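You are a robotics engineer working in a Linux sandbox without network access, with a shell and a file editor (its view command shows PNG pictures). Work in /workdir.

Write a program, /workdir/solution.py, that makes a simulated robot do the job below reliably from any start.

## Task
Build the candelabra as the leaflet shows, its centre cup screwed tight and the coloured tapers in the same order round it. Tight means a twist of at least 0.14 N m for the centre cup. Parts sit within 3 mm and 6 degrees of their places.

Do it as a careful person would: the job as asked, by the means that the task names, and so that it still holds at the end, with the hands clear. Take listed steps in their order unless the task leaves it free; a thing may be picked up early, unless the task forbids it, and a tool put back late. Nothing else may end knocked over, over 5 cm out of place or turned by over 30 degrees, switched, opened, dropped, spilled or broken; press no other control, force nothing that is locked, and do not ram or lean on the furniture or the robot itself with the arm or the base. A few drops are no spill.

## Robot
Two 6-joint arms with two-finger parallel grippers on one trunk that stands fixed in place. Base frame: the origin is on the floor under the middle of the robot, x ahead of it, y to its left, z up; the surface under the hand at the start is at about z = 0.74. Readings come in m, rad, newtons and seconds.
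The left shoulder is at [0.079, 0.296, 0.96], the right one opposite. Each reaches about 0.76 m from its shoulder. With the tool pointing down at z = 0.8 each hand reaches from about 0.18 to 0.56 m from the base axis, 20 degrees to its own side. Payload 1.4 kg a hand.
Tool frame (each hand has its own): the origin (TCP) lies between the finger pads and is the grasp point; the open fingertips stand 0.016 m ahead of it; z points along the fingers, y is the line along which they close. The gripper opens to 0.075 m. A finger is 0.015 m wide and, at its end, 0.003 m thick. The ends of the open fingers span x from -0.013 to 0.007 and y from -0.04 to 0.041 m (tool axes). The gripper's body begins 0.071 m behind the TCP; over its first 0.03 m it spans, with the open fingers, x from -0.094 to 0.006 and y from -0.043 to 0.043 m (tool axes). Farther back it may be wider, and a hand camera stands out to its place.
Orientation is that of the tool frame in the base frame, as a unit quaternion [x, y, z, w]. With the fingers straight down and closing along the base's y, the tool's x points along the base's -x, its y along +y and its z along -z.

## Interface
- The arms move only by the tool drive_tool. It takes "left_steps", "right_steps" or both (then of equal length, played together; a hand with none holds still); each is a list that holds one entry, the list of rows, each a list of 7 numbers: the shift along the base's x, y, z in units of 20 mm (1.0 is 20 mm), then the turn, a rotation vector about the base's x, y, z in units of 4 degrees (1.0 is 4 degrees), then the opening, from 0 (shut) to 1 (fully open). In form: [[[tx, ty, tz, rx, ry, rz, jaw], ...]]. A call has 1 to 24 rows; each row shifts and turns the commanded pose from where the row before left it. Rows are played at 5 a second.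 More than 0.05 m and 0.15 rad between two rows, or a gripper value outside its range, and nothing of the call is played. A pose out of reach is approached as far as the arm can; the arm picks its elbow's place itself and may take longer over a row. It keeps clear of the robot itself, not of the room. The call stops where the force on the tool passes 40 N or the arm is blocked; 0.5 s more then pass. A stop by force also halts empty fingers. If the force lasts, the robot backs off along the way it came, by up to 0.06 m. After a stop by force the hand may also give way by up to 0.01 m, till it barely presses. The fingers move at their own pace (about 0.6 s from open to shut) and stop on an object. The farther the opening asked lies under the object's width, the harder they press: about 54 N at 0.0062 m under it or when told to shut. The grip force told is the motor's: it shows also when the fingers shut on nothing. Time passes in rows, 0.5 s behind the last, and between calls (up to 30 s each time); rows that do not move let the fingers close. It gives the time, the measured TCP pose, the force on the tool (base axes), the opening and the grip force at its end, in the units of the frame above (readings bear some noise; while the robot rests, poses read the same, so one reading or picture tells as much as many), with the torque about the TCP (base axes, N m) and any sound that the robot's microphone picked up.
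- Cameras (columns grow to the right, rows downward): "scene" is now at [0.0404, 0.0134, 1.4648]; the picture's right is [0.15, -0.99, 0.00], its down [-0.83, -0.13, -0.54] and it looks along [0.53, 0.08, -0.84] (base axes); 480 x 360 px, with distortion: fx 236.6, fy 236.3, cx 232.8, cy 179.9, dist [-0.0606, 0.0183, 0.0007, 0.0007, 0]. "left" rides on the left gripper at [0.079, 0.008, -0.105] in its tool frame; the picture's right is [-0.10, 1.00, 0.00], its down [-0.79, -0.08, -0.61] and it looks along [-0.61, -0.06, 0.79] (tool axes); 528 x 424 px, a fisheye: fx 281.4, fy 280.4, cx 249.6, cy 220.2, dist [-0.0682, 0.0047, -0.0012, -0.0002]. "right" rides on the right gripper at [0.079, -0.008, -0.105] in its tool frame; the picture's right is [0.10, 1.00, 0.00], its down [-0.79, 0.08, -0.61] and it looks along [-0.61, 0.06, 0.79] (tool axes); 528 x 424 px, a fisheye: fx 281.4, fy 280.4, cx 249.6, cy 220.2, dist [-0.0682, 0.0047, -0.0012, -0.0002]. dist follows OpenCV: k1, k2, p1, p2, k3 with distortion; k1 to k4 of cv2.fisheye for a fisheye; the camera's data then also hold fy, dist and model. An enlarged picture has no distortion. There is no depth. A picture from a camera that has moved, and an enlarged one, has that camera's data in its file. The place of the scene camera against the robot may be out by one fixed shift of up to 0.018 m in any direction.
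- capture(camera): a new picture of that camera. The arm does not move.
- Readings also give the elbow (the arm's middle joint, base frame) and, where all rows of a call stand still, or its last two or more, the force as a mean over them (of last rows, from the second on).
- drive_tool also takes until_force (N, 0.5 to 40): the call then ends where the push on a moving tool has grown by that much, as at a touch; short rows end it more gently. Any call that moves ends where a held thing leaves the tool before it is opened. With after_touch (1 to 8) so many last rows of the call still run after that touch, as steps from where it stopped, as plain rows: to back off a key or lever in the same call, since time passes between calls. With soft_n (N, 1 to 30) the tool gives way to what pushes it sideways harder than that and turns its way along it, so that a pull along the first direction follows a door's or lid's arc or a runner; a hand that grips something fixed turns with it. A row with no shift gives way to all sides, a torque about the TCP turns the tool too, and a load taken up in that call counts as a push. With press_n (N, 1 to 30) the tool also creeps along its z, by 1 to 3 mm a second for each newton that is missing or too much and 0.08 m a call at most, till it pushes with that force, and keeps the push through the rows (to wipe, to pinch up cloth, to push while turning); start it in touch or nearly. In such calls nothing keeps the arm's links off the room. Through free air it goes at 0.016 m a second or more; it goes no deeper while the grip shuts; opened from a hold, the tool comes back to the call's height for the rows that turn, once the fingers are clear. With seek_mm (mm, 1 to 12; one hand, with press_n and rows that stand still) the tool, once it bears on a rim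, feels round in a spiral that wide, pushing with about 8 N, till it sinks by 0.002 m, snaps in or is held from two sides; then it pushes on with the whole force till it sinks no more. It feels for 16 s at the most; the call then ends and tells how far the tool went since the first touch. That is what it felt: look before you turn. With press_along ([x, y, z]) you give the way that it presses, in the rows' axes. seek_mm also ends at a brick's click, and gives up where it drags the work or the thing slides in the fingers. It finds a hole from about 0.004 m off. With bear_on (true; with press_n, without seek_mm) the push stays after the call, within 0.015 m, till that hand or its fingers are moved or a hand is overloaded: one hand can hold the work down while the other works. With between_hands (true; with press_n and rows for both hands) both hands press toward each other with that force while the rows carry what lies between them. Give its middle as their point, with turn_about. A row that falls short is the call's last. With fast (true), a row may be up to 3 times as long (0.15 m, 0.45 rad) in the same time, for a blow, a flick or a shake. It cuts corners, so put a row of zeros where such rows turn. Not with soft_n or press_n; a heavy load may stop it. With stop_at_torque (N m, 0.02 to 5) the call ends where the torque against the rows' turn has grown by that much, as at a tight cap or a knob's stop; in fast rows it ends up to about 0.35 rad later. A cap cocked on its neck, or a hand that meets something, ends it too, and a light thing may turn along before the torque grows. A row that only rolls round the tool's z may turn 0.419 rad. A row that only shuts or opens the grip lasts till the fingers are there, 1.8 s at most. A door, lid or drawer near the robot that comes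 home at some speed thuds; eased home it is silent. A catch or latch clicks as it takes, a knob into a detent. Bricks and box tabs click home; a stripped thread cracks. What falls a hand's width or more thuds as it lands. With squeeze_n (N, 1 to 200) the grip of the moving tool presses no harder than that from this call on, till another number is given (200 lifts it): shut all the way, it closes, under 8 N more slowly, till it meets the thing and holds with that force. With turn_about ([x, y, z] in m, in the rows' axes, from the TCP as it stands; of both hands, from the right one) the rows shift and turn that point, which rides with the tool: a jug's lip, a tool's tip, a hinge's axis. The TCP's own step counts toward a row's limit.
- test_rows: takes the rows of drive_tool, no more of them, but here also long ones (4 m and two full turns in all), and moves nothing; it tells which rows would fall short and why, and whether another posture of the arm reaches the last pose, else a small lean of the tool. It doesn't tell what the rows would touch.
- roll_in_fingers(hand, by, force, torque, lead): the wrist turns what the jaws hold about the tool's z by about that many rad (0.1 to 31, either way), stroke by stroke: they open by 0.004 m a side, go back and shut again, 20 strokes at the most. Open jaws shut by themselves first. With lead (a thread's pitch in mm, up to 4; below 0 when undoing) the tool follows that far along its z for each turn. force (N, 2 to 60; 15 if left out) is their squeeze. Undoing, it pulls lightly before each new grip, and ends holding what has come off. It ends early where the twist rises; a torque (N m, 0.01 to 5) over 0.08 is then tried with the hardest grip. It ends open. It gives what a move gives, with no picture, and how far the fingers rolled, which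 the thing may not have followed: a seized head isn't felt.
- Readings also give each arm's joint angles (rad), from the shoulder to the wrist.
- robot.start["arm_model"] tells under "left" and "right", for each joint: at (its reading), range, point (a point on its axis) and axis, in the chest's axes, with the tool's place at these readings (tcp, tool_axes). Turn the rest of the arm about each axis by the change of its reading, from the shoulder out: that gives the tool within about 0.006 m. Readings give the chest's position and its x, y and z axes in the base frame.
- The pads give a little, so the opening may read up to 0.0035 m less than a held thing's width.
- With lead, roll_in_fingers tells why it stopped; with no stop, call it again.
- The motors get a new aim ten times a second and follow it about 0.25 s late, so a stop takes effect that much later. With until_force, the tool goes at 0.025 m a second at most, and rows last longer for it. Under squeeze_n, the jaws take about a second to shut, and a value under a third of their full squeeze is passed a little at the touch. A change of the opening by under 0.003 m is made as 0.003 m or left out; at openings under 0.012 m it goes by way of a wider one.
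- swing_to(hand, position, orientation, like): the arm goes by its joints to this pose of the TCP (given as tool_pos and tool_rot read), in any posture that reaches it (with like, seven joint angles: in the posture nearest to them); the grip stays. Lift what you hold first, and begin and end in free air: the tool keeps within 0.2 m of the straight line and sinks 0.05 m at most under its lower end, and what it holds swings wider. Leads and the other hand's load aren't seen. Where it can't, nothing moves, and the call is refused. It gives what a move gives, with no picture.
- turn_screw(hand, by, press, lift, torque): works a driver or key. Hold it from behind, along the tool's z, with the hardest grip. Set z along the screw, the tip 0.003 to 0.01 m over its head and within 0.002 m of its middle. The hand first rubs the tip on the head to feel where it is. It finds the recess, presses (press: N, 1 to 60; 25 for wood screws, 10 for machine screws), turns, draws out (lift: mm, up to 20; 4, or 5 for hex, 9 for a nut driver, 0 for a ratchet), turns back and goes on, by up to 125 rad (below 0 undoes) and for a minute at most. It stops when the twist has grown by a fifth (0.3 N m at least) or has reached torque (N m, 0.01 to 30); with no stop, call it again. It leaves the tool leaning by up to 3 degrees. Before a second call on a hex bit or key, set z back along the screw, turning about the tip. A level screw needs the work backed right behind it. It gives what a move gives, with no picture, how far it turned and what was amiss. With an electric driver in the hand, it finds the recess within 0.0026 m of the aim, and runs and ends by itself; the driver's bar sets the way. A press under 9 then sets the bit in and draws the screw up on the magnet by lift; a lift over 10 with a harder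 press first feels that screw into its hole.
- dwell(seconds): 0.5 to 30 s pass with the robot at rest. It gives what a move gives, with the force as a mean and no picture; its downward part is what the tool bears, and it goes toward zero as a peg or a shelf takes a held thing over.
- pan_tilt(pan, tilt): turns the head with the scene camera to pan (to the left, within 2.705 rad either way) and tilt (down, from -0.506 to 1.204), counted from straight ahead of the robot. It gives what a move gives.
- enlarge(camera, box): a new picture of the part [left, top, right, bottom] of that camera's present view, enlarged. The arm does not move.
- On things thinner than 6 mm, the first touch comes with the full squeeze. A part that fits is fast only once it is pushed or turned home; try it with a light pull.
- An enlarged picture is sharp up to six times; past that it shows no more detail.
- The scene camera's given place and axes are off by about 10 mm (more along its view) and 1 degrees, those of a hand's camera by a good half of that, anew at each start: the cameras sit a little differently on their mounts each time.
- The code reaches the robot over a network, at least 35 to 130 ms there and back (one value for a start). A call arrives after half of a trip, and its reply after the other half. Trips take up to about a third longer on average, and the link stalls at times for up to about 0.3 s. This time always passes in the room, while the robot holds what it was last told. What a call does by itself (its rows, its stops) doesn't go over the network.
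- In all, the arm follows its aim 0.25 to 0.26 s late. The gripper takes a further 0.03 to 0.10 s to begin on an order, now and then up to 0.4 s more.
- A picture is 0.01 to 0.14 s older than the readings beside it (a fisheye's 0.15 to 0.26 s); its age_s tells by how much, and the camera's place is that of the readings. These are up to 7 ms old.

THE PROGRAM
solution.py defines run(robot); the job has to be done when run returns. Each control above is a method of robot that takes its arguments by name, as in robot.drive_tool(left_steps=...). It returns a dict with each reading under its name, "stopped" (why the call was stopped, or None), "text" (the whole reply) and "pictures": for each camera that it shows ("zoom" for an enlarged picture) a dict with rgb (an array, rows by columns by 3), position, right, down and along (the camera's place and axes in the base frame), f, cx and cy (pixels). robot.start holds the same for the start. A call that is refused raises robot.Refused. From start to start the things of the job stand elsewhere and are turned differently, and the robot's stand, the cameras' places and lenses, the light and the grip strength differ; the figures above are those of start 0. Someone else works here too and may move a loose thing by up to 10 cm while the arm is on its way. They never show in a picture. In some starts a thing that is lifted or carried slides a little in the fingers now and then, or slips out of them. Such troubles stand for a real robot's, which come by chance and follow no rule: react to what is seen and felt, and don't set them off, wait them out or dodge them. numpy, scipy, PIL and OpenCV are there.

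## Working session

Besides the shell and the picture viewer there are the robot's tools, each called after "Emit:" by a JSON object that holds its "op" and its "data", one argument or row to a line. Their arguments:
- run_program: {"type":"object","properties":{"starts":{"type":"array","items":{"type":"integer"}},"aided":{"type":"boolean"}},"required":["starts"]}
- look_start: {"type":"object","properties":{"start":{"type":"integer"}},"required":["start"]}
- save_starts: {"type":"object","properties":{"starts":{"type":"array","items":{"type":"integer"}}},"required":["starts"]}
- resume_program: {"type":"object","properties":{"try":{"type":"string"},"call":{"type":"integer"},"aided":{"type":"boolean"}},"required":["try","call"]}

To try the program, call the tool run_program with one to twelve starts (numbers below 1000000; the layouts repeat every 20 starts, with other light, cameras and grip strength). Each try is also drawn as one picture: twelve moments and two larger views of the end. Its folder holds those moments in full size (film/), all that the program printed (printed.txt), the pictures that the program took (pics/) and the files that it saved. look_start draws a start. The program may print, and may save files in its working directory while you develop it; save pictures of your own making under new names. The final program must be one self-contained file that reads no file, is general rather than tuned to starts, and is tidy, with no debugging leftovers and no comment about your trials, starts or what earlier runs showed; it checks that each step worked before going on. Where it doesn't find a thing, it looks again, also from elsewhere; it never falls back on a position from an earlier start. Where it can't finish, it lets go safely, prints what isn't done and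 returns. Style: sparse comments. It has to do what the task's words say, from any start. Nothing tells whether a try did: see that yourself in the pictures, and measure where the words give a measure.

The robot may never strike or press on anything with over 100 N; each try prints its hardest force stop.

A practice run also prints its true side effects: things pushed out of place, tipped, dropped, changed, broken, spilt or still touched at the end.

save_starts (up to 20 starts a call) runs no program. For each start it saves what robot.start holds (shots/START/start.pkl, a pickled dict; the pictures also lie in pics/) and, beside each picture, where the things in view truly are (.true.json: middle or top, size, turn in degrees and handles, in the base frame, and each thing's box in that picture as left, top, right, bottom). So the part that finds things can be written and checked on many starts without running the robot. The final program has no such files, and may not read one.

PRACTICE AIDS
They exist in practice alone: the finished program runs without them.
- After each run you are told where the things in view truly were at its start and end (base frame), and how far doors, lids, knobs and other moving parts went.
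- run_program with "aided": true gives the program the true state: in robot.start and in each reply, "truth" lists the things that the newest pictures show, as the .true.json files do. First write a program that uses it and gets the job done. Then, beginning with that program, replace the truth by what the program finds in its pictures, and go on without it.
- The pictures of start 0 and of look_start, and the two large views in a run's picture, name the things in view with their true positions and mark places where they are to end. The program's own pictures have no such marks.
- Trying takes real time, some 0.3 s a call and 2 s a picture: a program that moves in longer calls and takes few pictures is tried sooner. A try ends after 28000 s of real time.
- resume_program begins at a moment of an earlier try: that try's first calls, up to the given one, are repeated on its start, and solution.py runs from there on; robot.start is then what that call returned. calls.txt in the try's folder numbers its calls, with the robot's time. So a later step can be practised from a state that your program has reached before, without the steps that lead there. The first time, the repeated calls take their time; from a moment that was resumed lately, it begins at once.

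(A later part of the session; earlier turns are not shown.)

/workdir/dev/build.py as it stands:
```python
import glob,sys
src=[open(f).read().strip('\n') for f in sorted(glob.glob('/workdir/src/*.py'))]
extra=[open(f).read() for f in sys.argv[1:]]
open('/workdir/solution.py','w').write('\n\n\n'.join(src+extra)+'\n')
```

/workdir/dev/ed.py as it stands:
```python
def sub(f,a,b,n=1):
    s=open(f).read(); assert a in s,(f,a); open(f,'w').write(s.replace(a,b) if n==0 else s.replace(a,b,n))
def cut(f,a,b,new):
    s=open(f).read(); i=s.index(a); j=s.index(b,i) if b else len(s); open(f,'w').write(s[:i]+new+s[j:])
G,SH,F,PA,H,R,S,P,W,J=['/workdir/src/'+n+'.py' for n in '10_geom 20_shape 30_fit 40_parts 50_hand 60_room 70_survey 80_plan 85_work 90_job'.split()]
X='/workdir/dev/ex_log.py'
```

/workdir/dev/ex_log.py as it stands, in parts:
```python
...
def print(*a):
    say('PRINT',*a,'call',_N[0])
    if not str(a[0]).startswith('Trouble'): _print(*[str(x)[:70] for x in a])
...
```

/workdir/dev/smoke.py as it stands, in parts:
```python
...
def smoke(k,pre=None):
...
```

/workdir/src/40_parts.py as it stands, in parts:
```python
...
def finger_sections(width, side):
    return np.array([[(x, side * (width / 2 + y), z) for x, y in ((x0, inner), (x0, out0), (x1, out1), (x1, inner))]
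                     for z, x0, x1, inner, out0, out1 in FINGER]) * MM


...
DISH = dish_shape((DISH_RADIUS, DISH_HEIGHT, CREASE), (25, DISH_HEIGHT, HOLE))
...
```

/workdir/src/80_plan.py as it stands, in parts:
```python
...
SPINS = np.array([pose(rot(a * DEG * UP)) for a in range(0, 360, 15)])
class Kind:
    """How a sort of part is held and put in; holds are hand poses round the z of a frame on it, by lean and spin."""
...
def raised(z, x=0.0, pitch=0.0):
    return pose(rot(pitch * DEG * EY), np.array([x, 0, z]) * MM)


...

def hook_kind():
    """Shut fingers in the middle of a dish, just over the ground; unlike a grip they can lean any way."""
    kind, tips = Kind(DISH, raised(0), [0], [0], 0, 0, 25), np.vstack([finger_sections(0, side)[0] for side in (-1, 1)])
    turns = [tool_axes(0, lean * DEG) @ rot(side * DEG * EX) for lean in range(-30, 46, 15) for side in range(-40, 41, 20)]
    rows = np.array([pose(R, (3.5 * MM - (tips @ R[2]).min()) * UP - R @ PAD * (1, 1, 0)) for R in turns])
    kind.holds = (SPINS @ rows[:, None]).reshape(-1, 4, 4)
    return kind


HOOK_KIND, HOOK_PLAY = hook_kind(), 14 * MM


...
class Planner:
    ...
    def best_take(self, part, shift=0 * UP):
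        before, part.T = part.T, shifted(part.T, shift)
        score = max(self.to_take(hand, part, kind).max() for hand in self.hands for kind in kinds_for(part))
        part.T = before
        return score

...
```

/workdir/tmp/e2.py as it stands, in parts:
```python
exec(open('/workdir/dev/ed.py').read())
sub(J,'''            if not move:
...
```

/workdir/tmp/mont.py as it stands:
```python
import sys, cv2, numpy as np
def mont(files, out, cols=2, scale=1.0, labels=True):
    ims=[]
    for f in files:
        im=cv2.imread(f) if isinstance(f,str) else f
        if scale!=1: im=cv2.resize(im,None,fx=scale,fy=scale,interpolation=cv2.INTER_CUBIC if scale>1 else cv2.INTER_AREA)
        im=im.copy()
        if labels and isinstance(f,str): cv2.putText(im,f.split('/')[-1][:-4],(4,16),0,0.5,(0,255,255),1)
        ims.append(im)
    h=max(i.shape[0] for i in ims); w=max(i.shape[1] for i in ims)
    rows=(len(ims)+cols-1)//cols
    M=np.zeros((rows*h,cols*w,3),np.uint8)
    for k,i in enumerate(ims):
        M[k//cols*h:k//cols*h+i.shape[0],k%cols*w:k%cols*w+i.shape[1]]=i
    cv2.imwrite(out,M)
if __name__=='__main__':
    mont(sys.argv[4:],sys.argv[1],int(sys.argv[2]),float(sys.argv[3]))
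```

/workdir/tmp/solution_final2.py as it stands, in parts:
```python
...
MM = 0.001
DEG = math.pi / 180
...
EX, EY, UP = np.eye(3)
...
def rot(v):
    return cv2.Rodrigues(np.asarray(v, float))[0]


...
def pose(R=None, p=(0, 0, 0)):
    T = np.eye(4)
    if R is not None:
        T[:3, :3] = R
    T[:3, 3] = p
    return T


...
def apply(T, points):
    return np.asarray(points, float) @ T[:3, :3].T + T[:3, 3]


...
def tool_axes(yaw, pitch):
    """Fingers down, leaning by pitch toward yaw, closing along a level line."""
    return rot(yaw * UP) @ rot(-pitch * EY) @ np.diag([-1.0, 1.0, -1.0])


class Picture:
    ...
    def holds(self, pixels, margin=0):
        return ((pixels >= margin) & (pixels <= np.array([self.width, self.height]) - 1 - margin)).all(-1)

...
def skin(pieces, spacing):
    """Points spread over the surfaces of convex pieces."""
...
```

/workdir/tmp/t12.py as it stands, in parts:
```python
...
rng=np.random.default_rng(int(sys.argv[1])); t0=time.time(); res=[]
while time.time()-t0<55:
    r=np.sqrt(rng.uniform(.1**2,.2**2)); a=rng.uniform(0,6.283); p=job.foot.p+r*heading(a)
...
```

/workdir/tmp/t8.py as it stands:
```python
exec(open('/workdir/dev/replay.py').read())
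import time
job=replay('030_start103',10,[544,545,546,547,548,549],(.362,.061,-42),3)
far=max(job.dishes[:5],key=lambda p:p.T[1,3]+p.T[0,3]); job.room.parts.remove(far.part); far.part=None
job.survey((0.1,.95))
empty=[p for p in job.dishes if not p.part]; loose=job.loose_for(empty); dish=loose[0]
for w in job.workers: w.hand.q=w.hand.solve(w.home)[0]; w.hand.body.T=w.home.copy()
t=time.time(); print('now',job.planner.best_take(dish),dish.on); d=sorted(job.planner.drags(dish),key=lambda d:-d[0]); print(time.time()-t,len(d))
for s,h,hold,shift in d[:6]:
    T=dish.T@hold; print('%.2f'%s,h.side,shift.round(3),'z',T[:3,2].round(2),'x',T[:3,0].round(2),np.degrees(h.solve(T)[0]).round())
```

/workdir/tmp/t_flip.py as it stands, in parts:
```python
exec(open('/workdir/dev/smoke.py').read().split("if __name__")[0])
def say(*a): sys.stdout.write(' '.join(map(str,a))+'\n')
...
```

```bash
cd /workdir && python3 - <<'EOF'
exec(open('/workdir/dev/ed.py').read())
sub(P,"for lean in range(-30, 46, 15) for side in range(-40, 41, 20)]","for lean in range(0, 46, 15) for side in range(-40, 41, 20)]")
EOF
sed -i 's/time.time()-t0<55/time.time()-t0<45/' tmp/t12.py
(python3 tmp/t12.py 0 > tmp/o0.txt 2>&1 &  python3 tmp/t12.py 1 > tmp/o1.txt 2>&1; wait); cat tmp/o0.txt; echo; cat tmp/o1.txt; python3 tmp/t8.py | head -4;  python3 tmp/t13.py 9 602,603,604,605,606,607; cat dev/smoke.py | head -50
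```

```text
r 0.106 a 6 [0.481 0.084 0.74 ] now 0.00 drag 0.13 [0.0104 0.0591 0.    ]
r 0.162 a 337 [0.524 0.009 0.74 ] now 0.09 drag 0.72 [-0.046  -0.0386  0.    ]
r 0.104 a 45 [0.45  0.146 0.74 ] now 0.00 drag 0.04 [0.0564 0.0205 0.    ]
r 0.119 a 260 [ 0.354 -0.044  0.74 ] now 0.05 drag 0.57 [ 0.0061 -0.0345  0.    ]
r 0.142 a 54 [0.459 0.188 0.74 ] now 0.00 drag 0.88 [0.06 0.   0.  ]
r 0.130 a 19 [0.499 0.115 0.74 ] now 0.06 drag 0.62 [0.0104 0.0591 0.    ]
r 0.113 a 209 [0.277 0.018 0.74 ] now 0.00 drag 0.11 [ 0.045  -0.0779  0.    ]
r 0.138 a 242 [ 0.311 -0.049  0.74 ] now 0.16 drag 0.78 [ 0.0061 -0.0345  0.    ]
r 0.126 a 339 [0.494 0.028 0.74 ] now 0.00 drag 0.23 [-0.0104 -0.0591  0.    ]
r 0.152 a 344 [0.522 0.03  0.74 ] now 0.10 drag 0.52 [-0.046  -0.0386  0.    ]
r 0.116 a 262 [ 0.36  -0.042  0.74 ] now 0.03 drag 0.45 [-0.0061 -0.0345  0.    ]
r 0.120 a 350 [0.494 0.052 0.74 ] now 0.00 drag 0.03 [0.0268 0.0225 0.    ]
32 hard 12 none 7 left 1

r 0.159 a 342 [0.527 0.024 0.74 ] now 0.01 drag 0.39 [-0.046  -0.0386  0.    ]
r 0.120 a 342 [0.489 0.035 0.74 ] now 0.00 drag 0.00 [0.035 0.    0.   ]
r 0.141 a 284 [ 0.409 -0.064  0.74 ] now 0.04 drag 0.83 [ 0.0268 -0.0225  0.    ]
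r 0.118 a 145 [0.278 0.141 0.74 ] now 0.00 drag 0.00 0
r 0.127 a 94 [0.366 0.199 0.74 ] now 0.14 drag 0.59 [ 0.0329 -0.012   0.    ]
r 0.122 a 349 [0.495 0.05  0.74 ] now 0.00 drag 0.02 [0.0268 0.0225 0.    ]
r 0.168 a 330 [ 0.522 -0.011  0.74 ] now 0.18 drag 0.45 [-0.0104 -0.0591  0.    ]
r 0.125 a 29 [0.485 0.134 0.74 ] now 0.00 drag 0.65 [0.0104 0.0591 0.    ]
r 0.135 a 3 [0.51  0.079 0.74 ] now 0.08 drag 0.34 [0.0268 0.0225 0.    ]
20 hard 9 none 6 left 3
now 0.0822269142747545 None
2.458874225616455 22
0.59 right [-0.006 -0.034  0.   ] z [ 0.17  0.62 -0.77] x [-0.97  0.26 -0.  ] [ 26.  34. 135. -18.  61.  49.]
0.56 right [ 0.018 -0.03   0.   ] z [ 0.17  0.62 -0.77] x [-0.97  0.26 -0.  ] [ 26.  34. 135. -18.  61.  49.]
[('dish', [0.49, 0.16, 0.85])]
loose [ 0.608 -0.453  0.746] upturned tilt 180 match 0.68 now 0.0 [[np.float64(0.0), np.float64(0.0), np.float64(0.0)], [np.float64(0.0), np.float64(0.0), np.float64(0.0)]]
0.5140687090241712 [-0.0846 -0.0308  0.    ] 8
[('leaflet', [0.8, -0.03, 0.74]), ('clutter', [0.68, -0.59, 0.74])]
import sys; sys.path.insert(0,'/workdir/dev')
exec(open('/workdir/dev/devlib.py').read())
def smoke(k,pre=None):
    d,_,_,pic0=survey_data(k)
    class Robot:
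        class Refused(Exception): pass
        start=d['start']
        def __init__(s): s.r=dict(s.start); s.cmd={}; s.t=0; s.n=0; s.tw=0; s.rows=0
        def drive_tool(s,**kw):
            side='left' if 'left_steps' in kw else 'right'; h=[w.hand for w in job.workers if w.hand.side==side][0]
            T=s.cmd.get(side,h.chain.place(h.q)); rows=kw[side+'_steps'][0]; s.n+=1; s.t+=0.7+.2*len(rows); q=h.q.copy()
            for r in rows:
                st=np.array(r[:6])*np.repeat([.02,4*DEG],3)
                if norm(st[:3])>.05 or norm(st[3:])>.15: raise s.Refused('row %.3f %.3f %d/%d'%(norm(st[:3]),norm(st[3:]),rows.index(r),len(rows)))
                T=nudged(T,st); a=h.chain.solve(T)[0]; q=np.clip(q,a-h.PLAY,a+h.PLAY)
            s.cmd[side]=T; A=h.chain.place(q); j=np.array(s.r[side+'_joint angles']); j[h.chain.moving]=q
            w=rows[-1][6]*.075 or s.want
            s.tw+= 'stop_at_torque' in kw
            s.r.update({side+'_joint angles':j,side+'_tool_pos':A[:3,3],side+'_tool_rot':Rotation.from_matrix(A[:3,:3]).as_quat(),side+'_gripper_width':w,side+'_torque':[0,0,.5*(s.tw>8)],'stopped':None,'text':'','pictures':{}})
            return dict(s.r)
    R=Robot(); job=Job(R); log=[]
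    g=Worker.grasp
    def grasp(self,part,hold,kind): R.want=kind.width; log.append('~'*(kind is not KINDS[part.name])); return g(self,part,hold,kind)
    job.room.mosaic=lambda: Picture({'rgb':pic0.rgb,'f':pic0.f[0],'cx':pic0.centre[0],'cy':pic0.centre[1]},job.room.head,np.eye(4))
    job.room.head.T=pic0.T.copy(); job.room.turn_head=lambda *a:None
    for w in job.workers:
        w.hand.calibrate=lambda:True
        def look(target,point=None,twice=False,w=w):
            R.t+=1.5; R.n+=1
            if target.on and target.on is not w.hand.body: target.T=target.on.T@target.seat
        w.look=look; w.grasp=lambda p,h,k,w=w:grasp(w,p,h,k)
    def leaf(card):
        for p,n in zip(job.tapers,['teal','yellow','orange','pink','blue']): p.name=n
    job.read_leaflet=leaf; sv=job.survey; first=[1]
    def survey(g):
        if first:
            first.pop(); sv(g)
            if os.environ.get('FOOT'): job.foot.T=job.foot.seat=shifted(job.foot.T,np.array([.0,.0,0]))
        else:
            for w in job.workers: w.park()
    job.survey=survey; nm=job.next_move
    def next_move(l,e):
        r=nm(l,e); log.append('* ' if not r else r[0].hand.side[0].upper()+r[1].name[0]+'%.0f:%.0f '%(18-tilt_of(r[3].T@r[2])/DEG/10,10*job.planner.moves(r[0].hand,[r[1]],[r[3]])[0].max())); return r
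    for w in job.workers:
        def slide(foot,hold,goal,w=w): log.append('F%.0f '%(between(foot.T,goal)[5]/DEG)); return Worker.slide_foot(w,foot,hold,goal)
        w.slide_foot=slide
    job.next_move=next_move
    rt=job.planner.route; stats=[]
    def route(h,goal):
        t=time.time(); p=rt(h,goal); P=np.vstack([h.q,p]); stats.append((time.time()-t,len(p),abs(np.diff(P,axis=0)).max(1).sum()/(abs(P[0]-P[-1]).max()+.1)))
```

```bash
cd /workdir && cat > tmp/t15.py <<'EOF'
exec(open('/workdir/dev/devlib.py').read())
pts=np.vstack([skin([np.vstack(p) for p in zip(finger_sections(0,s),finger_sections(0,s)[1:])][:3],0.7*MM) for s in (-1,1)])
tips=np.vstack([finger_sections(0, side)[0] for side in (-1, 1)])
for c in ((-3,0,7),(-4,0,6),(-4,0,8)):
  print(c)
  for lean in range(-15,46,15):
    out=[]
    for side in (0,20,40):
        R=tool_axes(0, lean * DEG) @ rot(side * DEG * EX); T=pose(R,(3.5 * MM - (tips @ R[2]).min()) * UP - R @ (np.array(c)*MM) * (1, 1, 0))
        p=apply(T,pts)/MM; band=p[(p[:,2]>10.6)&(p[:,2]<12.4)]
        out.append('%4.1f'%(np.hypot(*band[:,:2].T).max()))
    print(' ',lean,out)
EOF
python3 tmp/t15.py
```

```text
(-3, 0, 7)
  -15 ['11.3', '13.9', '23.3']
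  0 [' 9.7', ' 9.9', '12.4']
  15 [' 9.7', ' 9.7', '10.9']
  30 [' 9.8', '10.2', '12.2']
  45 ['11.1', '12.0', '15.4']
(-4, 0, 6)
  -15 ['10.9', '12.7', '22.0']
  0 ['10.6', '10.7', '11.3']
  15 ['10.4', '10.3', '11.3']
  30 ['10.1', '10.4', '12.2']
  45 ['11.1', '11.9', '15.0']
(-4, 0, 8)
  -15 ['10.6', '13.4', '23.0']
  0 ['10.6', '10.9', '11.8']
  15 ['10.9', '11.0', '12.2']
  30 ['11.1', '11.6', '13.6']
  45 ['12.5', '13.4', '16.7']
```

```bash
cd /workdir && python3 - <<'EOF'
exec(open('/workdir/dev/ed.py').read())
cut(P,"def hook_kind():","HOOK_KIND, HOOK_PLAY",'''def hook_kind():
    """Shut fingers in the middle of a dish, just over the ground; unlike a grip they can lean any way."""
    kind, at_rim = Kind(DISH, raised(0), [0], [0], 0, 0, 25), np.array([-4, 0, 6]) * MM
    tips = np.vstack([finger_sections(0, side)[0] for side in (-1, 1)])
    turns = [tool_axes(0, lean * DEG) @ rot(side * DEG * EX) for lean in range(-15, 46, 15) for side in range(-40, 41, 20)]
    rows = np.array([pose(R, (3.5 * MM - (tips @ R[2]).min()) * UP - R @ at_rim * (1, 1, 0)) for R in turns])
    kind.holds = (SPINS @ rows[:, None]).reshape(-1, 4, 4)
    return kind


''')
EOF
python3 tmp/t8.py | head -4; sed -n '50,80p' dev/smoke.py; cat > tmp/smk.py <<'EOF'
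import sys
src=open('/workdir/dev/smoke.py').read()
src=src.replace("    job.next_move=next_move\n","""    job.next_move=next_move
    do=job.drag_out
    def drag_out(loose):
        for b in loose:
            if b.name=='dish': log.append('<%.2f>'%job.planner.best_take(b))
        r=do(loose)
        if r: log.append('DRAG ')
        return r
    job.drag_out=drag_out
""")
exec(src)
EOF
(python3 tmp/smk.py 3 > tmp/o0.txt 2>&1 &  python3 tmp/smk.py 10 > tmp/o1.txt 2>&1; wait); cat tmp/o0.txt tmp/o1.txt
```

```text
now 0.0822269142747545 None
2.780423879623413 22
0.59 right [-0.006 -0.034  0.   ] z [-0.03  0.67 -0.74] x [-0.93  0.25  0.26] [ 23.  40. 126.  -4.  51.  50.]
0.56 right [ 0.018 -0.03   0.   ] z [-0.03  0.67 -0.74] x [-0.93  0.25  0.26] [ 23.  40. 126.  -4.  51.  50.]
        t=time.time(); p=rt(h,goal); P=np.vstack([h.q,p]); stats.append((time.time()-t,len(p),abs(np.diff(P,axis=0)).max(1).sum()/(abs(P[0]-P[-1]).max()+.1)))
        if h.held:
            f=np.vstack([np.linspace(a,b,10) for a,b in zip(P,P[1:])]); pts=(h.place(f)@h.held.seat@pose(None,h.held.shape.middle))[:,:3,3]
            carr.append('%s%d:%.0f/%.0f/%.0f'%(h.held.name[0],len(p),100*(pts[:,2].max()-TABLE),100*min(job.room.inside(x) for x in pts),0))
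        return p
    job.planner.route=route; carr=[]
    out=[]; globals()['print']=lambda *a: out.append(' '.join(map(str,a))[:70])
    t=time.time()
    if pre: pre(job)
    try: job.run()
    finally: del globals()['print']
    print(k,'%.0fs sim %.0f calls %d'%(time.time()-t,R.t,R.n),job.foot.p[:2],''.join(log),list(dict.fromkeys(out)),np.max(stats,0).round(1),' '.join(carr) if os.environ.get('CARR') else '',flush=True); return job
if __name__=='__main__':
    for k in map(int,sys.argv[1:]): smoke(k)
3 56s sim 782 calls 421 [0.36 0.06] F0 La4:10 La0:7 La2:10 La4:7 La2:10 Lc3:10 Rd3:7 <0.81>Rd4:6 <1.00>Rd3:10 <1.00>Rd2:9 <1.00>Rd0:9 <1.00>Rd2:8 <0.85>Rw3:10 Ro6:9 Rp3:10 Ry3:10 Rb3:10 Rt3:10  ['The candelabra is built.'] [1.8 3.  2.3] 
10 58s sim 772 calls 418 [0.36 0.09] F0 La5:9 La3:9 La3:10 La2:10 La1:9 Lc3:10 Rd3:7 <0.81>Rd3:7 <0.82>Rd2:10 <1.00>Ld0:9 <1.00>Ld3:7 <0.91>Rd0:10 <1.00>Rw3:10 Rt6:9 Ry4:9 Rb3:10 Ro3:10 Rp3:10  ['The candelabra is built.'] [2.2 4.  2.2] 
```

```bash
cd /workdir && python3 dev/build.py && cp solution.py tmp/solution_final3.py && rm -rf tmp/src_final3 && cp -r src tmp/src_final3 && python3 -m pyflakes solution.py 2>&1 | head; python3 -c "
import importlib.util as u; s=u.spec_from_file_location('s','solution.py'); m=u.module_from_spec(s); s.loader.exec_module(m); print(m.HOOK_KIND.holds.shape)"; awk 'length>130' solution.py | wc -l; wc -l solution.py; grep -n "open(\|pickle\|truth\|say(" solution.py; diff tmp/solution_final2.py solution.py | grep -c '^[<>]'; rm -rf __pycache__; pgrep -fa python | head; free -m | head -2; df -h /workdir | tail -1
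```

```text
python3.13: No module named pyflakes
(600, 4, 4)
2
2648 solution.py
100
               total        used        free      shared  buff/cache   available
Mem:            3984         454        3299          13         522        3530
/dev/vda        252G   16G   66G  20% /
```

Emit:
{"op": "run_program", "data": {
  "starts": [99,101,105,106,108,110,113,115,117,120,123,138]
}}

```text
start 99: the program ran to its end; ended at 1168 s after 763 calls; force stops 0; side effects: none; picture: runs/037_start99/film.png
truly, at the start (base frame, m): candelabra foot middle [0.494, 0.128, 0.794], turned 172.0 degrees; candelabra arm middle [0.35, 0.525, 0.765], turned 64.0 degrees; candelabra arm middle [0.461, 0.472, 0.78], turned 92.0 degrees; candelabra arm middle [0.513, 0.474, 0.78], turned 92.0 degrees; candelabra arm middle [0.565, 0.476, 0.78], turned 92.0 degrees; candelabra arm middle [0.617, 0.478, 0.78], turned 92.0 degrees; drip dish middle [0.385, -0.162, 0.754], turned -94.0 degrees; blue taper middle [0.61, -0.165, 0.807], turned -90.0 degrees; drip dish middle [0.592, -0.299, 0.752], turned 39.0 degrees; teal taper middle [0.55, -0.097, 0.807], turned -90.0 degrees; drip dish middle [0.393, -0.278, 0.754], turned 46.0 degrees; yellow taper middle [0.61, -0.233, 0.807], turned -90.0 degrees; drip dish middle [0.475, -0.08, 0.754], turned -90.0 degrees; orange taper middle [0.55, -0.233, 0.807], turned -90.0 degrees; drip dish middle [0.475, -0.165, 0.754], turned -90.0 degrees; pink taper middle [0.61, -0.097, 0.807], turned -90.0 degrees
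truly, at the end (base frame, m): candelabra foot middle [0.399, 0.107, 0.794], turned 98.0 degrees; candelabra arm middle [0.367, 0.171, 0.839], turned 116.0 degrees; candelabra arm middle [0.462, 0.073, 0.839], turned -28.0 degrees; candelabra arm middle [0.45, 0.156, 0.839], turned 44.0 degrees; candelabra arm middle [0.328, 0.097, 0.839], turned -172.0 degrees; candelabra arm middle [0.386, 0.036, 0.839], turned -100.0 degrees; drip dish middle [0.29, 0.092, 0.858], turned -14.0 degrees; blue taper middle [0.496, 0.055, 0.909], turned -58.0 degrees; drip dish middle [0.399, 0.107, 0.887], turned 22.0 degrees; teal taper middle [0.478, 0.183, 0.909], turned -152.0 degrees; drip dish middle [0.35, 0.204, 0.858], turned 132.0 degrees; yellow taper middle [0.35, 0.205, 0.909], turned -34.0 degrees; drip dish middle [0.477, 0.182, 0.858], turned -145.0 degrees; orange taper middle [0.289, 0.091, 0.909], turned -22.0 degrees; drip dish middle [0.38, -0.001, 0.858], turned -63.0 degrees; pink taper middle [0.38, -0.002, 0.909], turned -85.0 degrees
Trouble: the arm does not go in.
The candelabra is built.

start 101: the program ran to its end; ended at 1096 s after 774 calls; force stops 0; side effects: none; picture: runs/037_start101/film.png
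truly, at the start (base frame, m): candelabra foot middle [0.526, -0.028, 0.794], turned -1.0 degrees; candelabra arm middle [0.406, 0.278, 0.78], turned 95.0 degrees; candelabra arm middle [0.457, 0.282, 0.78], turned 95.0 degrees; candelabra arm middle [0.509, 0.287, 0.78], turned 95.0 degrees; candelabra arm middle [0.561, 0.291, 0.78], turned 95.0 degrees; candelabra arm middle [0.613, 0.295, 0.78], turned 95.0 degrees; drip dish middle [0.391, -0.236, 0.754], turned -93.0 degrees; blue taper middle [0.606, -0.333, 0.807], turned -93.0 degrees; drip dish middle [0.386, -0.321, 0.754], turned -93.0 degrees; teal taper middle [0.549, -0.262, 0.807], turned -93.0 degrees; drip dish middle [0.381, -0.406, 0.754], turned -93.0 degrees; yellow taper middle [0.602, -0.401, 0.807], turned -93.0 degrees; drip dish middle [0.475, -0.241, 0.754], turned -93.0 degrees; orange taper middle [0.542, -0.398, 0.807], turned -93.0 degrees; drip dish middle [0.471, -0.326, 0.754], turned -93.0 degrees; pink taper middle [0.609, -0.265, 0.807], turned -93.0 degrees
truly, at the end (base frame, m): candelabra foot middle [0.386, -0.01, 0.794], turned -52.0 degrees; candelabra arm middle [0.366, -0.078, 0.839], turned -106.0 degrees; candelabra arm middle [0.445, -0.05, 0.839], turned -34.0 degrees; candelabra arm middle [0.315, -0.012, 0.839], turned -178.0 degrees; candelabra arm middle [0.362, 0.057, 0.839], turned 110.0 degrees; candelabra arm middle [0.443, 0.034, 0.839], turned 38.0 degrees; drip dish middle [0.356, -0.115, 0.858], turned 25.0 degrees; blue taper middle [0.276, -0.013, 0.909], turned -13.0 degrees; drip dish middle [0.277, -0.013, 0.858], turned 43.0 degrees; teal taper middle [0.356, -0.116, 0.909], turned -92.0 degrees; drip dish middle [0.386, -0.01, 0.887],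 turned -20.0 degrees; yellow taper middle [0.477, -0.072, 0.909], turned -79.0 degrees; drip dish middle [0.472, 0.056, 0.858], turned -47.0 degrees; orange taper middle [0.474, 0.058, 0.909], turned -8.0 degrees; drip dish middle [0.35, 0.093, 0.858], turned 11.0 degrees; pink taper middle [0.349, 0.094, 0.909], turned -40.0 degrees
Trouble: the arm does not go in.
The candelabra is built.

start 105: the program ran to its end; ended at 1038 s after 718 calls; force stops 0; side effects: none; picture: runs/037_start105/film.png
truly, at the start (base frame, m): candelabra foot middle [0.459, 0.15, 0.794], turned -16.0 degrees; candelabra arm middle [0.335, 0.514, 0.78], turned 91.0 degrees; candelabra arm middle [0.527, 0.338, 0.759], turned 117.0 degrees; candelabra arm middle [0.439, 0.516, 0.78], turned 91.0 degrees; candelabra arm middle [0.491, 0.516, 0.78], turned 91.0 degrees; candelabra arm middle [0.543, 0.517, 0.78], turned 91.0 degrees; drip dish middle [0.334, 0.003, 0.754], turned -64.0 degrees; blue taper middle [0.56, -0.115, 0.807], turned -90.0 degrees; drip dish middle [0.329, -0.085, 0.754], turned 90.0 degrees; teal taper middle [0.5, -0.047, 0.807], turned -90.0 degrees; drip dish middle [0.34, -0.2, 0.754], turned -90.0 degrees; yellow taper middle [0.56, -0.183, 0.807], turned -90.0 degrees; drip dish middle [0.425, -0.03, 0.754], turned -90.0 degrees; orange taper middle [0.5, -0.183, 0.807], turned -90.0 degrees; drip dish middle [0.425, -0.115, 0.754], turned -90.0 degrees; pink taper middle [0.56, -0.047, 0.807], turned -90.0 degrees
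truly, at the end (base frame, m): candelabra foot middle [0.346, 0.167, 0.794], turned -15.0 degrees; candelabra arm middle [0.365, 0.235, 0.839], turned 75.0 degrees; candelabra arm middle [0.291, 0.122, 0.839], turned -141.0 degrees; candelabra arm middle [0.371, 0.1, 0.839], turned -69.0 degrees; candelabra arm middle [0.287, 0.206, 0.839], turned 147.0 degrees; candelabra arm middle [0.417, 0.17, 0.839], turned 3.0 degrees; drip dish middle [0.376, 0.272, 0.858], turned -158.0 degrees; blue taper middle [0.456, 0.172, 0.909], turned -28.0 degrees; drip dish middle [0.456, 0.172, 0.858], turned 93.0 degrees; teal taper middle [0.376, 0.273, 0.909], turned -135.0 degrees; drip dish middle [0.262, 0.098, 0.858], turned 38.0 degrees; yellow taper middle [0.254, 0.228, 0.909], turned -78.0 degrees; drip dish middle [0.255, 0.226, 0.858], turned 53.0 degrees; orange taper middle [0.26, 0.097, 0.909], turned -3.0 degrees; drip dish middle [0.346, 0.167, 0.887], turned -9.0 degrees; pink taper middle [0.385, 0.063, 0.909], turned -70.0 degrees
The candelabra is built.

start 106: the program ran to its end; ended at 1159 s after 841 calls; force stops 0; side effects: none; picture: runs/037_start106/film.png
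truly, at the start (base frame, m): candelabra foot middle [0.506, 0.074, 0.794], turned 178.0 degrees; candelabra arm middle [0.339, 0.444, 0.78], turned 103.0 degrees; candelabra arm middle [0.389, 0.455, 0.78], turned 103.0 degrees; candelabra arm middle [0.44, 0.467, 0.78], turned 103.0 degrees; candelabra arm middle [0.49, 0.479, 0.78], turned 103.0 degrees; candelabra arm middle [0.541, 0.49, 0.78], turned 103.0 degrees; drip dish middle [0.34, -0.08, 0.754], turned -90.0 degrees; blue taper middle [0.56, -0.165, 0.807], turned -90.0 degrees; drip dish middle [0.34, -0.165, 0.754], turned -90.0 degrees; teal taper middle [0.5, -0.097, 0.807], turned -90.0 degrees; drip dish middle [0.4, -0.295, 0.753], turned -2.0 degrees; yellow taper middle [0.56, -0.233, 0.807], turned -90.0 degrees; drip dish middle [0.425, -0.08, 0.754], turned -90.0 degrees; orange taper middle [0.5, -0.233, 0.807], turned -90.0 degrees; drip dish middle [0.565, -0.294, 0.754], turned 16.0 degrees; pink taper middle [0.56, -0.097, 0.807], turned -90.0 degrees
truly, at the end (base frame, m): candelabra foot middle [0.345, 0.114, 0.794], turned -169.0 degrees; candelabra arm middle [0.293, 0.163, 0.839], turned 137.0 degrees; candelabra arm middle [0.358, 0.044, 0.839], turned -79.0 degrees; candelabra arm middle [0.283, 0.08, 0.839], turned -151.0 degrees; candelabra arm middle [0.376, 0.178, 0.839], turned 65.0 degrees; candelabra arm middle [0.416, 0.105, 0.839], turned -7.0 degrees; drip dish middle [0.249, 0.062, 0.858], turned -90.0 degrees; blue taper middle [0.455, 0.1, 0.909], turned -37.0 degrees; drip dish middle [0.365, 0.006, 0.858], turned -65.0 degrees; teal taper middle [0.392, 0.213, 0.909], turned -70.0 degrees; drip dish middle [0.266, 0.189, 0.858], turned 146.0 degrees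; yellow taper middle [0.265, 0.189, 0.909], turned -73.0 degrees; drip dish middle [0.454, 0.1, 0.858], turned -58.0 degrees; orange taper middle [0.249, 0.061, 0.909], turned -2.0 degrees; drip dish middle [0.392, 0.212, 0.858], turned 0.0 degrees; pink taper middle [0.365, 0.005, 0.909], turned -94.0 degrees
The candelabra is built.

start 108: the program ran to its end; ended at 1090 s after 745 calls; force stops 0; side effects: none; picture: runs/037_start108/film.png
truly, at the start (base frame, m): candelabra foot middle [0.525, 0.138, 0.794], turned -108.0 degrees; candelabra arm middle [0.265, 0.424, 0.753], turned 66.0 degrees; candelabra arm middle [0.406, 0.41, 0.78], turned 99.0 degrees; candelabra arm middle [0.458, 0.418, 0.78], turned 99.0 degrees; candelabra arm middle [0.509, 0.426, 0.78], turned 99.0 degrees; candelabra arm middle [0.561, 0.434, 0.78], turned 99.0 degrees; drip dish middle [0.33, -0.148, 0.754], turned -87.0 degrees; blue taper middle [0.554, -0.22, 0.807], turned -87.0 degrees; drip dish middle [0.335, -0.233, 0.754], turned -87.0 degrees; teal taper middle [0.491, -0.156, 0.807], turned -87.0 degrees; drip dish middle [0.339, -0.318, 0.754], turned -87.0 degrees; yellow taper middle [0.558, -0.288, 0.807], turned -87.0 degrees; drip dish middle [0.415, -0.143, 0.754], turned -87.0 degrees; orange taper middle [0.498, -0.292, 0.807], turned -87.0 degrees; drip dish middle [0.419, -0.228, 0.754], turned -87.0 degrees; pink taper middle [0.55, -0.153, 0.807], turned -87.0 degrees
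truly, at the end (base frame, m): candelabra foot middle [0.357, 0.073, 0.794], turned -117.0 degrees; candelabra arm middle [0.287, 0.061, 0.839], turned -171.0 degrees; candelabra arm middle [0.346, 0.002, 0.839], turned -99.0 degrees; candelabra arm middle [0.408, 0.123, 0.839], turned 45.0 degrees; candelabra arm middle [0.421, 0.041, 0.839], turned -27.0 degrees; candelabra arm middle [0.325, 0.136, 0.839], turned 117.0 degrees; drip dish middle [0.435, 0.151, 0.858], turned -133.0 degrees; blue taper middle [0.456, 0.023, 0.909], turned -42.0 degrees; drip dish middle [0.341, -0.034, 0.858], turned -54.0 degrees; teal taper middle [0.435, 0.151, 0.909], turned 0.0 degrees; drip dish middle [0.25, 0.056, 0.858], turned 39.0 degrees; yellow taper middle [0.307, 0.171, 0.909], turned -16.0 degrees; drip dish middle [0.455, 0.024, 0.858], turned -42.0 degrees; orange taper middle [0.248, 0.055, 0.909], turned -5.0 degrees; drip dish middle [0.357, 0.072, 0.887], turned 18.0 degrees; pink taper middle [0.34, -0.036, 0.909], turned -83.0 degrees
The candelabra is built.

start 110: the program ran to its end; ended at 1118 s after 814 calls; force stops 0; side effects: none; picture: runs/037_start110/film.png
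truly, at the start (base frame, m): candelabra foot middle [0.504, 0.072, 0.794], turned -59.0 degrees; candelabra arm middle [0.313, 0.412, 0.759], turned 94.0 degrees; candelabra arm middle [0.393, 0.407, 0.78], turned 90.0 degrees; candelabra arm middle [0.445, 0.407, 0.78], turned 90.0 degrees; candelabra arm middle [0.497, 0.407, 0.78], turned 90.0 degrees; candelabra arm middle [0.601, 0.267, 0.765], turned -101.0 degrees; drip dish middle [0.329, -0.099, 0.754], turned -56.0 degrees; blue taper middle [0.548, -0.222, 0.807], turned -92.0 degrees; drip dish middle [0.328, -0.214, 0.754], turned -92.0 degrees; teal taper middle [0.49, -0.152, 0.807], turned -92.0 degrees; drip dish middle [0.329, -0.316, 0.754], turned -131.0 degrees; yellow taper middle [0.545, -0.29, 0.807], turned -92.0 degrees; drip dish middle [0.416, -0.132, 0.754], turned -92.0 degrees; orange taper middle [0.485, -0.288, 0.807], turned -92.0 degrees; drip dish middle [0.413, -0.217, 0.754], turned -92.0 degrees; pink taper middle [0.55, -0.154, 0.807], turned -92.0 degrees
truly, at the end (base frame, m): candelabra foot middle [0.368, 0.094, 0.794], turned -58.0 degrees; candelabra arm middle [0.428, 0.132, 0.839], turned 32.0 degrees; candelabra arm middle [0.35, 0.163, 0.839], turned 104.0 degrees; candelabra arm middle [0.422, 0.048, 0.839], turned -40.0 degrees; candelabra arm middle [0.296, 0.099, 0.839], turned 176.0 degrees; candelabra arm middle [0.341, 0.028, 0.839], turned -112.0 degrees; drip dish middle [0.342, 0.2, 0.858], turned 47.0 degrees; blue taper middle [0.452, 0.023, 0.909], turned -70.0 degrees; drip dish middle [0.327, -0.007, 0.858], turned -129.0 degrees; teal taper middle [0.461, 0.153, 0.909], turned -13.0 degrees; drip dish middle [0.259, 0.101, 0.858], turned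 -128.0 degrees; yellow taper middle [0.341, 0.201, 0.909], turned -106.0 degrees; drip dish middle [0.46, 0.152, 0.858], turned -139.0 degrees; orange taper middle [0.257, 0.102, 0.909], turned -19.0 degrees; drip dish middle [0.368, 0.095, 0.887], turned 9.0 degrees; pink taper middle [0.326, -0.008, 0.909], turned -82.0 degrees
Trouble: the arm does not go in.
Trouble: the arm is not where it was expected.
The candelabra is built.

start 113: the program ran to its end; ended at 1169 s after 820 calls; force stops 0; side effects: none; picture: runs/037_start113/film.png
truly, at the start (base frame, m): candelabra foot middle [0.469, 0.126, 0.794], turned 169.0 degrees; candelabra arm middle [0.307, 0.452, 0.78], turned 89.0 degrees; candelabra arm middle [0.359, 0.451, 0.78], turned 89.0 degrees; candelabra arm middle [0.411, 0.45, 0.78], turned 89.0 degrees; candelabra arm middle [0.53, 0.52, 0.758], turned -99.0 degrees; candelabra arm middle [0.591, 0.297, 0.765], turned 76.0 degrees; drip dish middle [0.348, -0.052, 0.754], turned 179.0 degrees; blue taper middle [0.556, -0.168, 0.807], turned -91.0 degrees; drip dish middle [0.336, -0.165, 0.754], turned -91.0 degrees; teal taper middle [0.497, -0.099, 0.807], turned -91.0 degrees; drip dish middle [0.332, -0.269, 0.754], turned -145.0 degrees; yellow taper middle [0.555, -0.236, 0.807], turned -91.0 degrees; drip dish middle [0.422, -0.081, 0.754], turned -91.0 degrees; orange taper middle [0.495, -0.235, 0.807], turned -91.0 degrees; drip dish middle [0.425, -0.206, 0.754], turned -95.0 degrees; pink taper middle [0.557, -0.1, 0.807], turned -91.0 degrees
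truly, at the end (base frame, m): candelabra foot middle [0.357, 0.14, 0.794], turned 170.0 degrees; candelabra arm middle [0.286, 0.131, 0.839], turned -172.0 degrees; candelabra arm middle [0.326, 0.204, 0.839], turned 116.0 degrees; candelabra arm middle [0.408, 0.189, 0.839], turned 44.0 degrees; candelabra arm middle [0.344, 0.07, 0.839], turned -100.0 degrees; candelabra arm middle [0.419, 0.106, 0.839], turned -28.0 degrees; drip dish middle [0.435, 0.215, 0.858], turned 54.0 degrees; blue taper middle [0.453, 0.087, 0.909], turned -44.0 degrees; drip dish middle [0.337, 0.033, 0.858], turned -57.0 degrees; teal taper middle [0.437, 0.215, 0.909], turned -152.0 degrees; drip dish middle [0.249, 0.126, 0.858], turned -109.0 degrees; yellow taper middle [0.309, 0.239, 0.909], turned -19.0 degrees; drip dish middle [0.452, 0.088, 0.858], turned -32.0 degrees; orange taper middle [0.247, 0.126, 0.909], turned -7.0 degrees; drip dish middle [0.31, 0.238, 0.858], turned -106.0 degrees; pink taper middle [0.337, 0.032, 0.909], turned -71.0 degrees
The candelabra is built.

start 115: the program ran to its end; ended at 1261 s after 922 calls; force stops 0; side effects: none; picture: runs/037_start115/film.png
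truly, at the start (base frame, m): candelabra foot middle [0.486, 0.073, 0.794], turned 27.0 degrees; candelabra arm middle [0.336, 0.362, 0.78], turned 87.0 degrees; candelabra arm middle [0.388, 0.359, 0.78], turned 87.0 degrees; candelabra arm middle [0.44, 0.356, 0.78], turned 87.0 degrees; candelabra arm middle [0.492, 0.353, 0.78], turned 87.0 degrees; candelabra arm middle [0.544, 0.35, 0.78], turned 87.0 degrees; drip dish middle [0.326, -0.194, 0.754], turned -89.0 degrees; blue taper middle [0.548, -0.275, 0.807], turned -89.0 degrees; drip dish middle [0.328, -0.279, 0.754], turned -89.0 degrees; teal taper middle [0.486, -0.208, 0.807], turned -89.0 degrees; drip dish middle [0.329, -0.364, 0.754], turned -89.0 degrees; yellow taper middle [0.549, -0.343, 0.807], turned -89.0 degrees; drip dish middle [0.411, -0.193, 0.754], turned -89.0 degrees; orange taper middle [0.489, -0.344, 0.807], turned -89.0 degrees; drip dish middle [0.413, -0.278, 0.754], turned -89.0 degrees; pink taper middle [0.546, -0.207, 0.807], turned -89.0 degrees
truly, at the end (base frame, m): candelabra foot middle [0.347, 0.058, 0.794], turned 35.0 degrees; candelabra arm middle [0.307, 0.117, 0.839], turned 125.0 degrees; candelabra arm middle [0.279, 0.037, 0.839], turned -163.0 degrees; candelabra arm middle [0.391, 0.114, 0.839], turned 53.0 degrees; candelabra arm middle [0.346, -0.013, 0.839], turned -91.0 degrees; candelabra arm middle [0.415, 0.034, 0.839], turned -19.0 degrees; drip dish middle [0.415, 0.144, 0.858], turned -37.0 degrees; blue taper middle [0.452, 0.021, 0.909], turned -50.0 degrees; drip dish middle [0.345, -0.051, 0.858], turned -61.0 degrees; teal taper middle [0.415, 0.145, 0.909], turned -82.0 degrees; drip dish middle [0.243, 0.027, 0.858], turned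 32.0 degrees; yellow taper middle [0.285, 0.149, 0.909], turned -27.0 degrees; drip dish middle [0.45, 0.021, 0.858], turned -35.0 degrees; orange taper middle [0.242, 0.026, 0.909], turned 2.0 degrees; drip dish middle [0.286, 0.148, 0.858], turned 15.0 degrees; pink taper middle [0.345, -0.053, 0.909], turned -92.0 degrees
Trouble: the foot is not where it was expected.
Trouble: the arm does not go in.
Trouble: the arm does not go in.
The candelabra is built.

start 117: the program ran to its end; ended at 1200 s after 801 calls; force stops 0; side effects: none; picture: runs/037_start117/film.png
truly, at the start (base frame, m): candelabra foot middle [0.523, 0.034, 0.794], turned 36.0 degrees; candelabra arm middle [0.342, 0.238, 0.76], turned 86.0 degrees; candelabra arm middle [0.357, 0.393, 0.78], turned 86.0 degrees; candelabra arm middle [0.409, 0.389, 0.78], turned 86.0 degrees; candelabra arm middle [0.461, 0.385, 0.78], turned 86.0 degrees; candelabra arm middle [0.608, 0.338, 0.765], turned 109.0 degrees; drip dish middle [0.34, -0.151, 0.754], turned -172.0 degrees; blue taper middle [0.558, -0.27, 0.807], turned -92.0 degrees; drip dish middle [0.338, -0.261, 0.754], turned -92.0 degrees; teal taper middle [0.5, -0.199, 0.807], turned -92.0 degrees; drip dish middle [0.327, -0.391, 0.753], turned 49.0 degrees; yellow taper middle [0.555, -0.337, 0.807], turned -92.0 degrees; drip dish middle [0.426, -0.18, 0.754], turned -92.0 degrees; orange taper middle [0.495, -0.335, 0.807], turned -92.0 degrees; drip dish middle [0.423, -0.265, 0.754], turned -92.0 degrees; pink taper middle [0.56, -0.202, 0.807], turned -92.0 degrees
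truly, at the end (base frame, m): candelabra foot middle [0.353, 0.044, 0.794], turned 143.0 degrees; candelabra arm middle [0.394, -0.014, 0.839], turned -55.0 degrees; candelabra arm middle [0.355, 0.116, 0.839], turned 89.0 degrees; candelabra arm middle [0.286, 0.068, 0.839], turned 161.0 degrees; candelabra arm middle [0.31, -0.012, 0.839], turned -127.0 degrees; candelabra arm middle [0.421, 0.065, 0.839], turned 17.0 degrees; drip dish middle [0.354, 0.044, 0.887], turned 92.0 degrees; blue taper middle [0.459, 0.076, 0.909], turned -29.0 degrees; drip dish middle [0.25, 0.082, 0.858], turned 68.0 degrees; teal taper middle [0.356, 0.155, 0.909], turned -61.0 degrees; drip dish middle [0.458, 0.076, 0.858], turned -144.0 degrees; yellow taper middle [0.249, 0.081, 0.909], turned -4.0 degrees; drip dish middle [0.287, -0.043, 0.858], turned 135.0 degrees; orange taper middle [0.286, -0.043, 0.909], turned -22.0 degrees; drip dish middle [0.415, -0.046, 0.858], turned 100.0 degrees; pink taper middle [0.416, -0.046, 0.909], turned -100.0 degrees
Trouble: the left hand can't reach there.
The candelabra is built.

start 120: the program ran to its end; ended at 1058 s after 716 calls; force stops 0; side effects: none; picture: runs/037_start120/film.png
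truly, at the start (base frame, m): candelabra foot middle [0.446, 0.162, 0.794], turned 50.0 degrees; candelabra arm middle [0.351, 0.454, 0.78], turned 98.0 degrees; candelabra arm middle [0.402, 0.462, 0.78], turned 98.0 degrees; candelabra arm middle [0.454, 0.469, 0.78], turned 98.0 degrees; candelabra arm middle [0.505, 0.477, 0.78], turned 98.0 degrees; candelabra arm middle [0.556, 0.484, 0.78], turned 98.0 degrees; drip dish middle [0.34, -0.047, 0.754], turned 91.0 degrees; blue taper middle [0.56, -0.165, 0.807], turned -90.0 degrees; drip dish middle [0.326, -0.139, 0.754], turned -1.0 degrees; teal taper middle [0.5, -0.097, 0.807], turned -90.0 degrees; drip dish middle [0.505, -0.298, 0.752], turned 149.0 degrees; yellow taper middle [0.56, -0.233, 0.807], turned -90.0 degrees; drip dish middle [0.447, -0.029, 0.752], turned -70.0 degrees; orange taper middle [0.5, -0.233, 0.807], turned -90.0 degrees; drip dish middle [0.425, -0.165, 0.754], turned -90.0 degrees; pink taper middle [0.56, -0.097, 0.807], turned -90.0 degrees
truly, at the end (base frame, m): candelabra foot middle [0.354, 0.154, 0.794], turned 51.0 degrees; candelabra arm middle [0.294, 0.116, 0.839], turned -147.0 degrees; candelabra arm middle [0.372, 0.085, 0.839], turned -75.0 degrees; candelabra arm middle [0.299, 0.2, 0.839], turned 141.0 degrees; candelabra arm middle [0.381, 0.221, 0.839], turned 69.0 degrees; candelabra arm middle [0.425, 0.15, 0.839], turned -3.0 degrees; drip dish middle [0.395, 0.256, 0.858], turned -171.0 degrees; blue taper middle [0.465, 0.148, 0.909], turned -34.0 degrees; drip dish middle [0.263, 0.095, 0.858], turned 107.0 degrees; teal taper middle [0.395, 0.257, 0.909], turned -126.0 degrees; drip dish middle [0.354, 0.155, 0.887], turned 123.0 degrees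; yellow taper middle [0.269, 0.224, 0.909], turned -9.0 degrees; drip dish middle [0.463, 0.148, 0.858], turned 136.0 degrees; orange taper middle [0.262, 0.094, 0.909], turned -15.0 degrees; drip dish middle [0.27, 0.224, 0.858], turned 10.0 degrees; pink taper middle [0.382, 0.048, 0.909], turned -75.0 degrees
The candelabra is built.

start 123: the program ran to its end; ended at 1177 s after 837 calls; force stops 0; side effects: none; picture: runs/037_start123/film.png
truly, at the start (base frame, m): candelabra foot middle [0.516, 0.082, 0.794], turned -45.0 degrees; candelabra arm middle [0.341, 0.357, 0.78], turned 90.0 degrees; candelabra arm middle [0.393, 0.357, 0.78], turned 90.0 degrees; candelabra arm middle [0.445, 0.357, 0.78], turned 90.0 degrees; candelabra arm middle [0.497, 0.357, 0.78], turned 90.0 degrees; candelabra arm middle [0.603, 0.405, 0.765], turned -83.0 degrees; drip dish middle [0.341, -0.136, 0.754], turned -5.0 degrees; blue taper middle [0.558, -0.276, 0.807], turned -93.0 degrees; drip dish middle [0.338, -0.263, 0.754], turned -93.0 degrees; teal taper middle [0.502, -0.205, 0.807], turned -93.0 degrees; drip dish middle [0.333, -0.348, 0.754], turned -93.0 degrees; yellow taper middle [0.554, -0.344, 0.807], turned -93.0 degrees; drip dish middle [0.428, -0.183, 0.754], turned -93.0 degrees; orange taper middle [0.494, -0.341, 0.807], turned -93.0 degrees; drip dish middle [0.423, -0.268, 0.754], turned -93.0 degrees; pink taper middle [0.562, -0.208, 0.807], turned -93.0 degrees
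truly, at the end (base frame, m): candelabra foot middle [0.358, 0.062, 0.794], turned -54.0 degrees; candelabra arm middle [0.415, 0.104, 0.839], turned 36.0 degrees; candelabra arm middle [0.336, -0.006, 0.839], turned -108.0 degrees; candelabra arm middle [0.416, 0.02, 0.839], turned -36.0 degrees; candelabra arm middle [0.336, 0.129, 0.839], turned 108.0 degrees; candelabra arm middle [0.287, 0.061, 0.839], turned -180.0 degrees; drip dish middle [0.446, 0.125, 0.858], turned -141.0 degrees; blue taper middle [0.448, -0.003, 0.909], turned -80.0 degrees; drip dish middle [0.249, 0.06, 0.858], turned -130.0 degrees; teal taper middle [0.447, 0.127, 0.909], turned -9.0 degrees; drip dish middle [0.324, -0.042, 0.858], turned 143.0 degrees; yellow taper middle [0.323, 0.166, 0.909], turned -26.0 degrees; drip dish middle [0.324, 0.166, 0.858], turned -6.0 degrees; orange taper middle [0.248, 0.061, 0.909], turned 2.0 degrees; drip dish middle [0.358, 0.061, 0.887], turned -47.0 degrees; pink taper middle [0.325, -0.043, 0.909], turned -47.0 degrees
Trouble: the fingers did not close on the dish.
Trouble: the dish is not where it was expected.
The candelabra is built.

start 138: the program ran to its end; ended at 648 s after 418 calls; force stops 0; side effects: cand arm4 on the floor; picture: runs/037_start138/film.png
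truly, at the start (base frame, m): candelabra foot middle [0.561, -0.061, 0.794], turned 135.0 degrees; candelabra arm middle [0.388, 0.378, 0.78], turned 73.0 degrees; candelabra arm middle [0.438, 0.363, 0.78], turned 73.0 degrees; candelabra arm middle [0.488, 0.348, 0.78], turned 73.0 degrees; candelabra arm middle [0.537, 0.334, 0.78], turned 73.0 degrees; candelabra arm middle [0.587, 0.319, 0.78], turned 73.0 degrees; drip dish middle [0.392, -0.196, 0.754], turned 7.0 degrees; blue taper middle [0.61, -0.315, 0.807], turned -90.0 degrees; drip dish middle [0.39, -0.315, 0.754], turned -90.0 degrees; teal taper middle [0.55, -0.247, 0.807], turned -90.0 degrees; drip dish middle [0.39, -0.4, 0.754], turned -90.0 degrees; yellow taper middle [0.61, -0.383, 0.807], turned -90.0 degrees; drip dish middle [0.475, -0.23, 0.754], turned -90.0 degrees; orange taper middle [0.55, -0.383, 0.807], turned -90.0 degrees; drip dish middle [0.482, -0.321, 0.754], turned 118.0 degrees; pink taper middle [0.61, -0.247, 0.807], turned -90.0 degrees
truly, at the end (base frame, m): candelabra foot middle [0.375, 0.069, 0.794], turned 166.0 degrees; candelabra arm middle [0.429, 0.115, 0.839], turned 40.0 degrees; candelabra arm middle [0.358, 0.0, 0.839], turned -104.0 degrees; candelabra arm middle [0.436, 0.032, 0.839], turned -32.0 degrees; candelabra arm middle [0.348, 0.135, 0.839], turned 112.0 degrees; candelabra arm middle [0.463, 0.153, 0.015], turned -108.0 degrees; drip dish middle [0.392, -0.196, 0.754], turned 7.0 degrees; blue taper middle [0.61, -0.315, 0.807], turned -90.0 degrees; drip dish middle [0.39, -0.315, 0.754], turned -90.0 degrees; teal taper middle [0.55, -0.247, 0.807], turned -90.0 degrees; drip dish middle [0.39, -0.4, 0.754], turned -90.0 degrees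; yellow taper middle [0.61, -0.383, 0.807], turned -90.0 degrees; drip dish middle [0.475, -0.23, 0.754], turned -90.0 degrees; orange taper middle [0.55, -0.383, 0.807], turned -90.0 degrees; drip dish middle [0.482, -0.321, 0.754], turned 118.0 degrees; pink taper middle [0.61, -0.247, 0.807], turned -90.0 degrees
Trouble: the foot is not where it was expected.
Trouble: the arm does not go in.
Trouble: the arm is not where it was expected.
Trouble: the arm is not where it was expected.
Trouble: the arm is not where it was expected.
Trouble: the arm is not where it was expected.
Trouble: the arm is not where it was expected.
Trouble: the arm is not where it was expected.
Trouble: the arm is not where it was expected.
Trouble: the arm is not where it was expected.
Trouble: the arm is not where it was expected.
Trouble: the arm is not where it was expected.
Trouble: the arm is not where it was expected.
Trouble: the arm is not where it was expected.
Trouble: the arm is not where it was expected.
Trouble: the arm is not where it was expected.
Not done: arm not in place, centre cup not in place, dish not in place, dish not in place, dish not in place, dish not in place, dish not in place, dish not in place, white not in place, yellow not in place, orange not in place, pink not in place, blue not in place, teal not in place, centre cup not tight
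```

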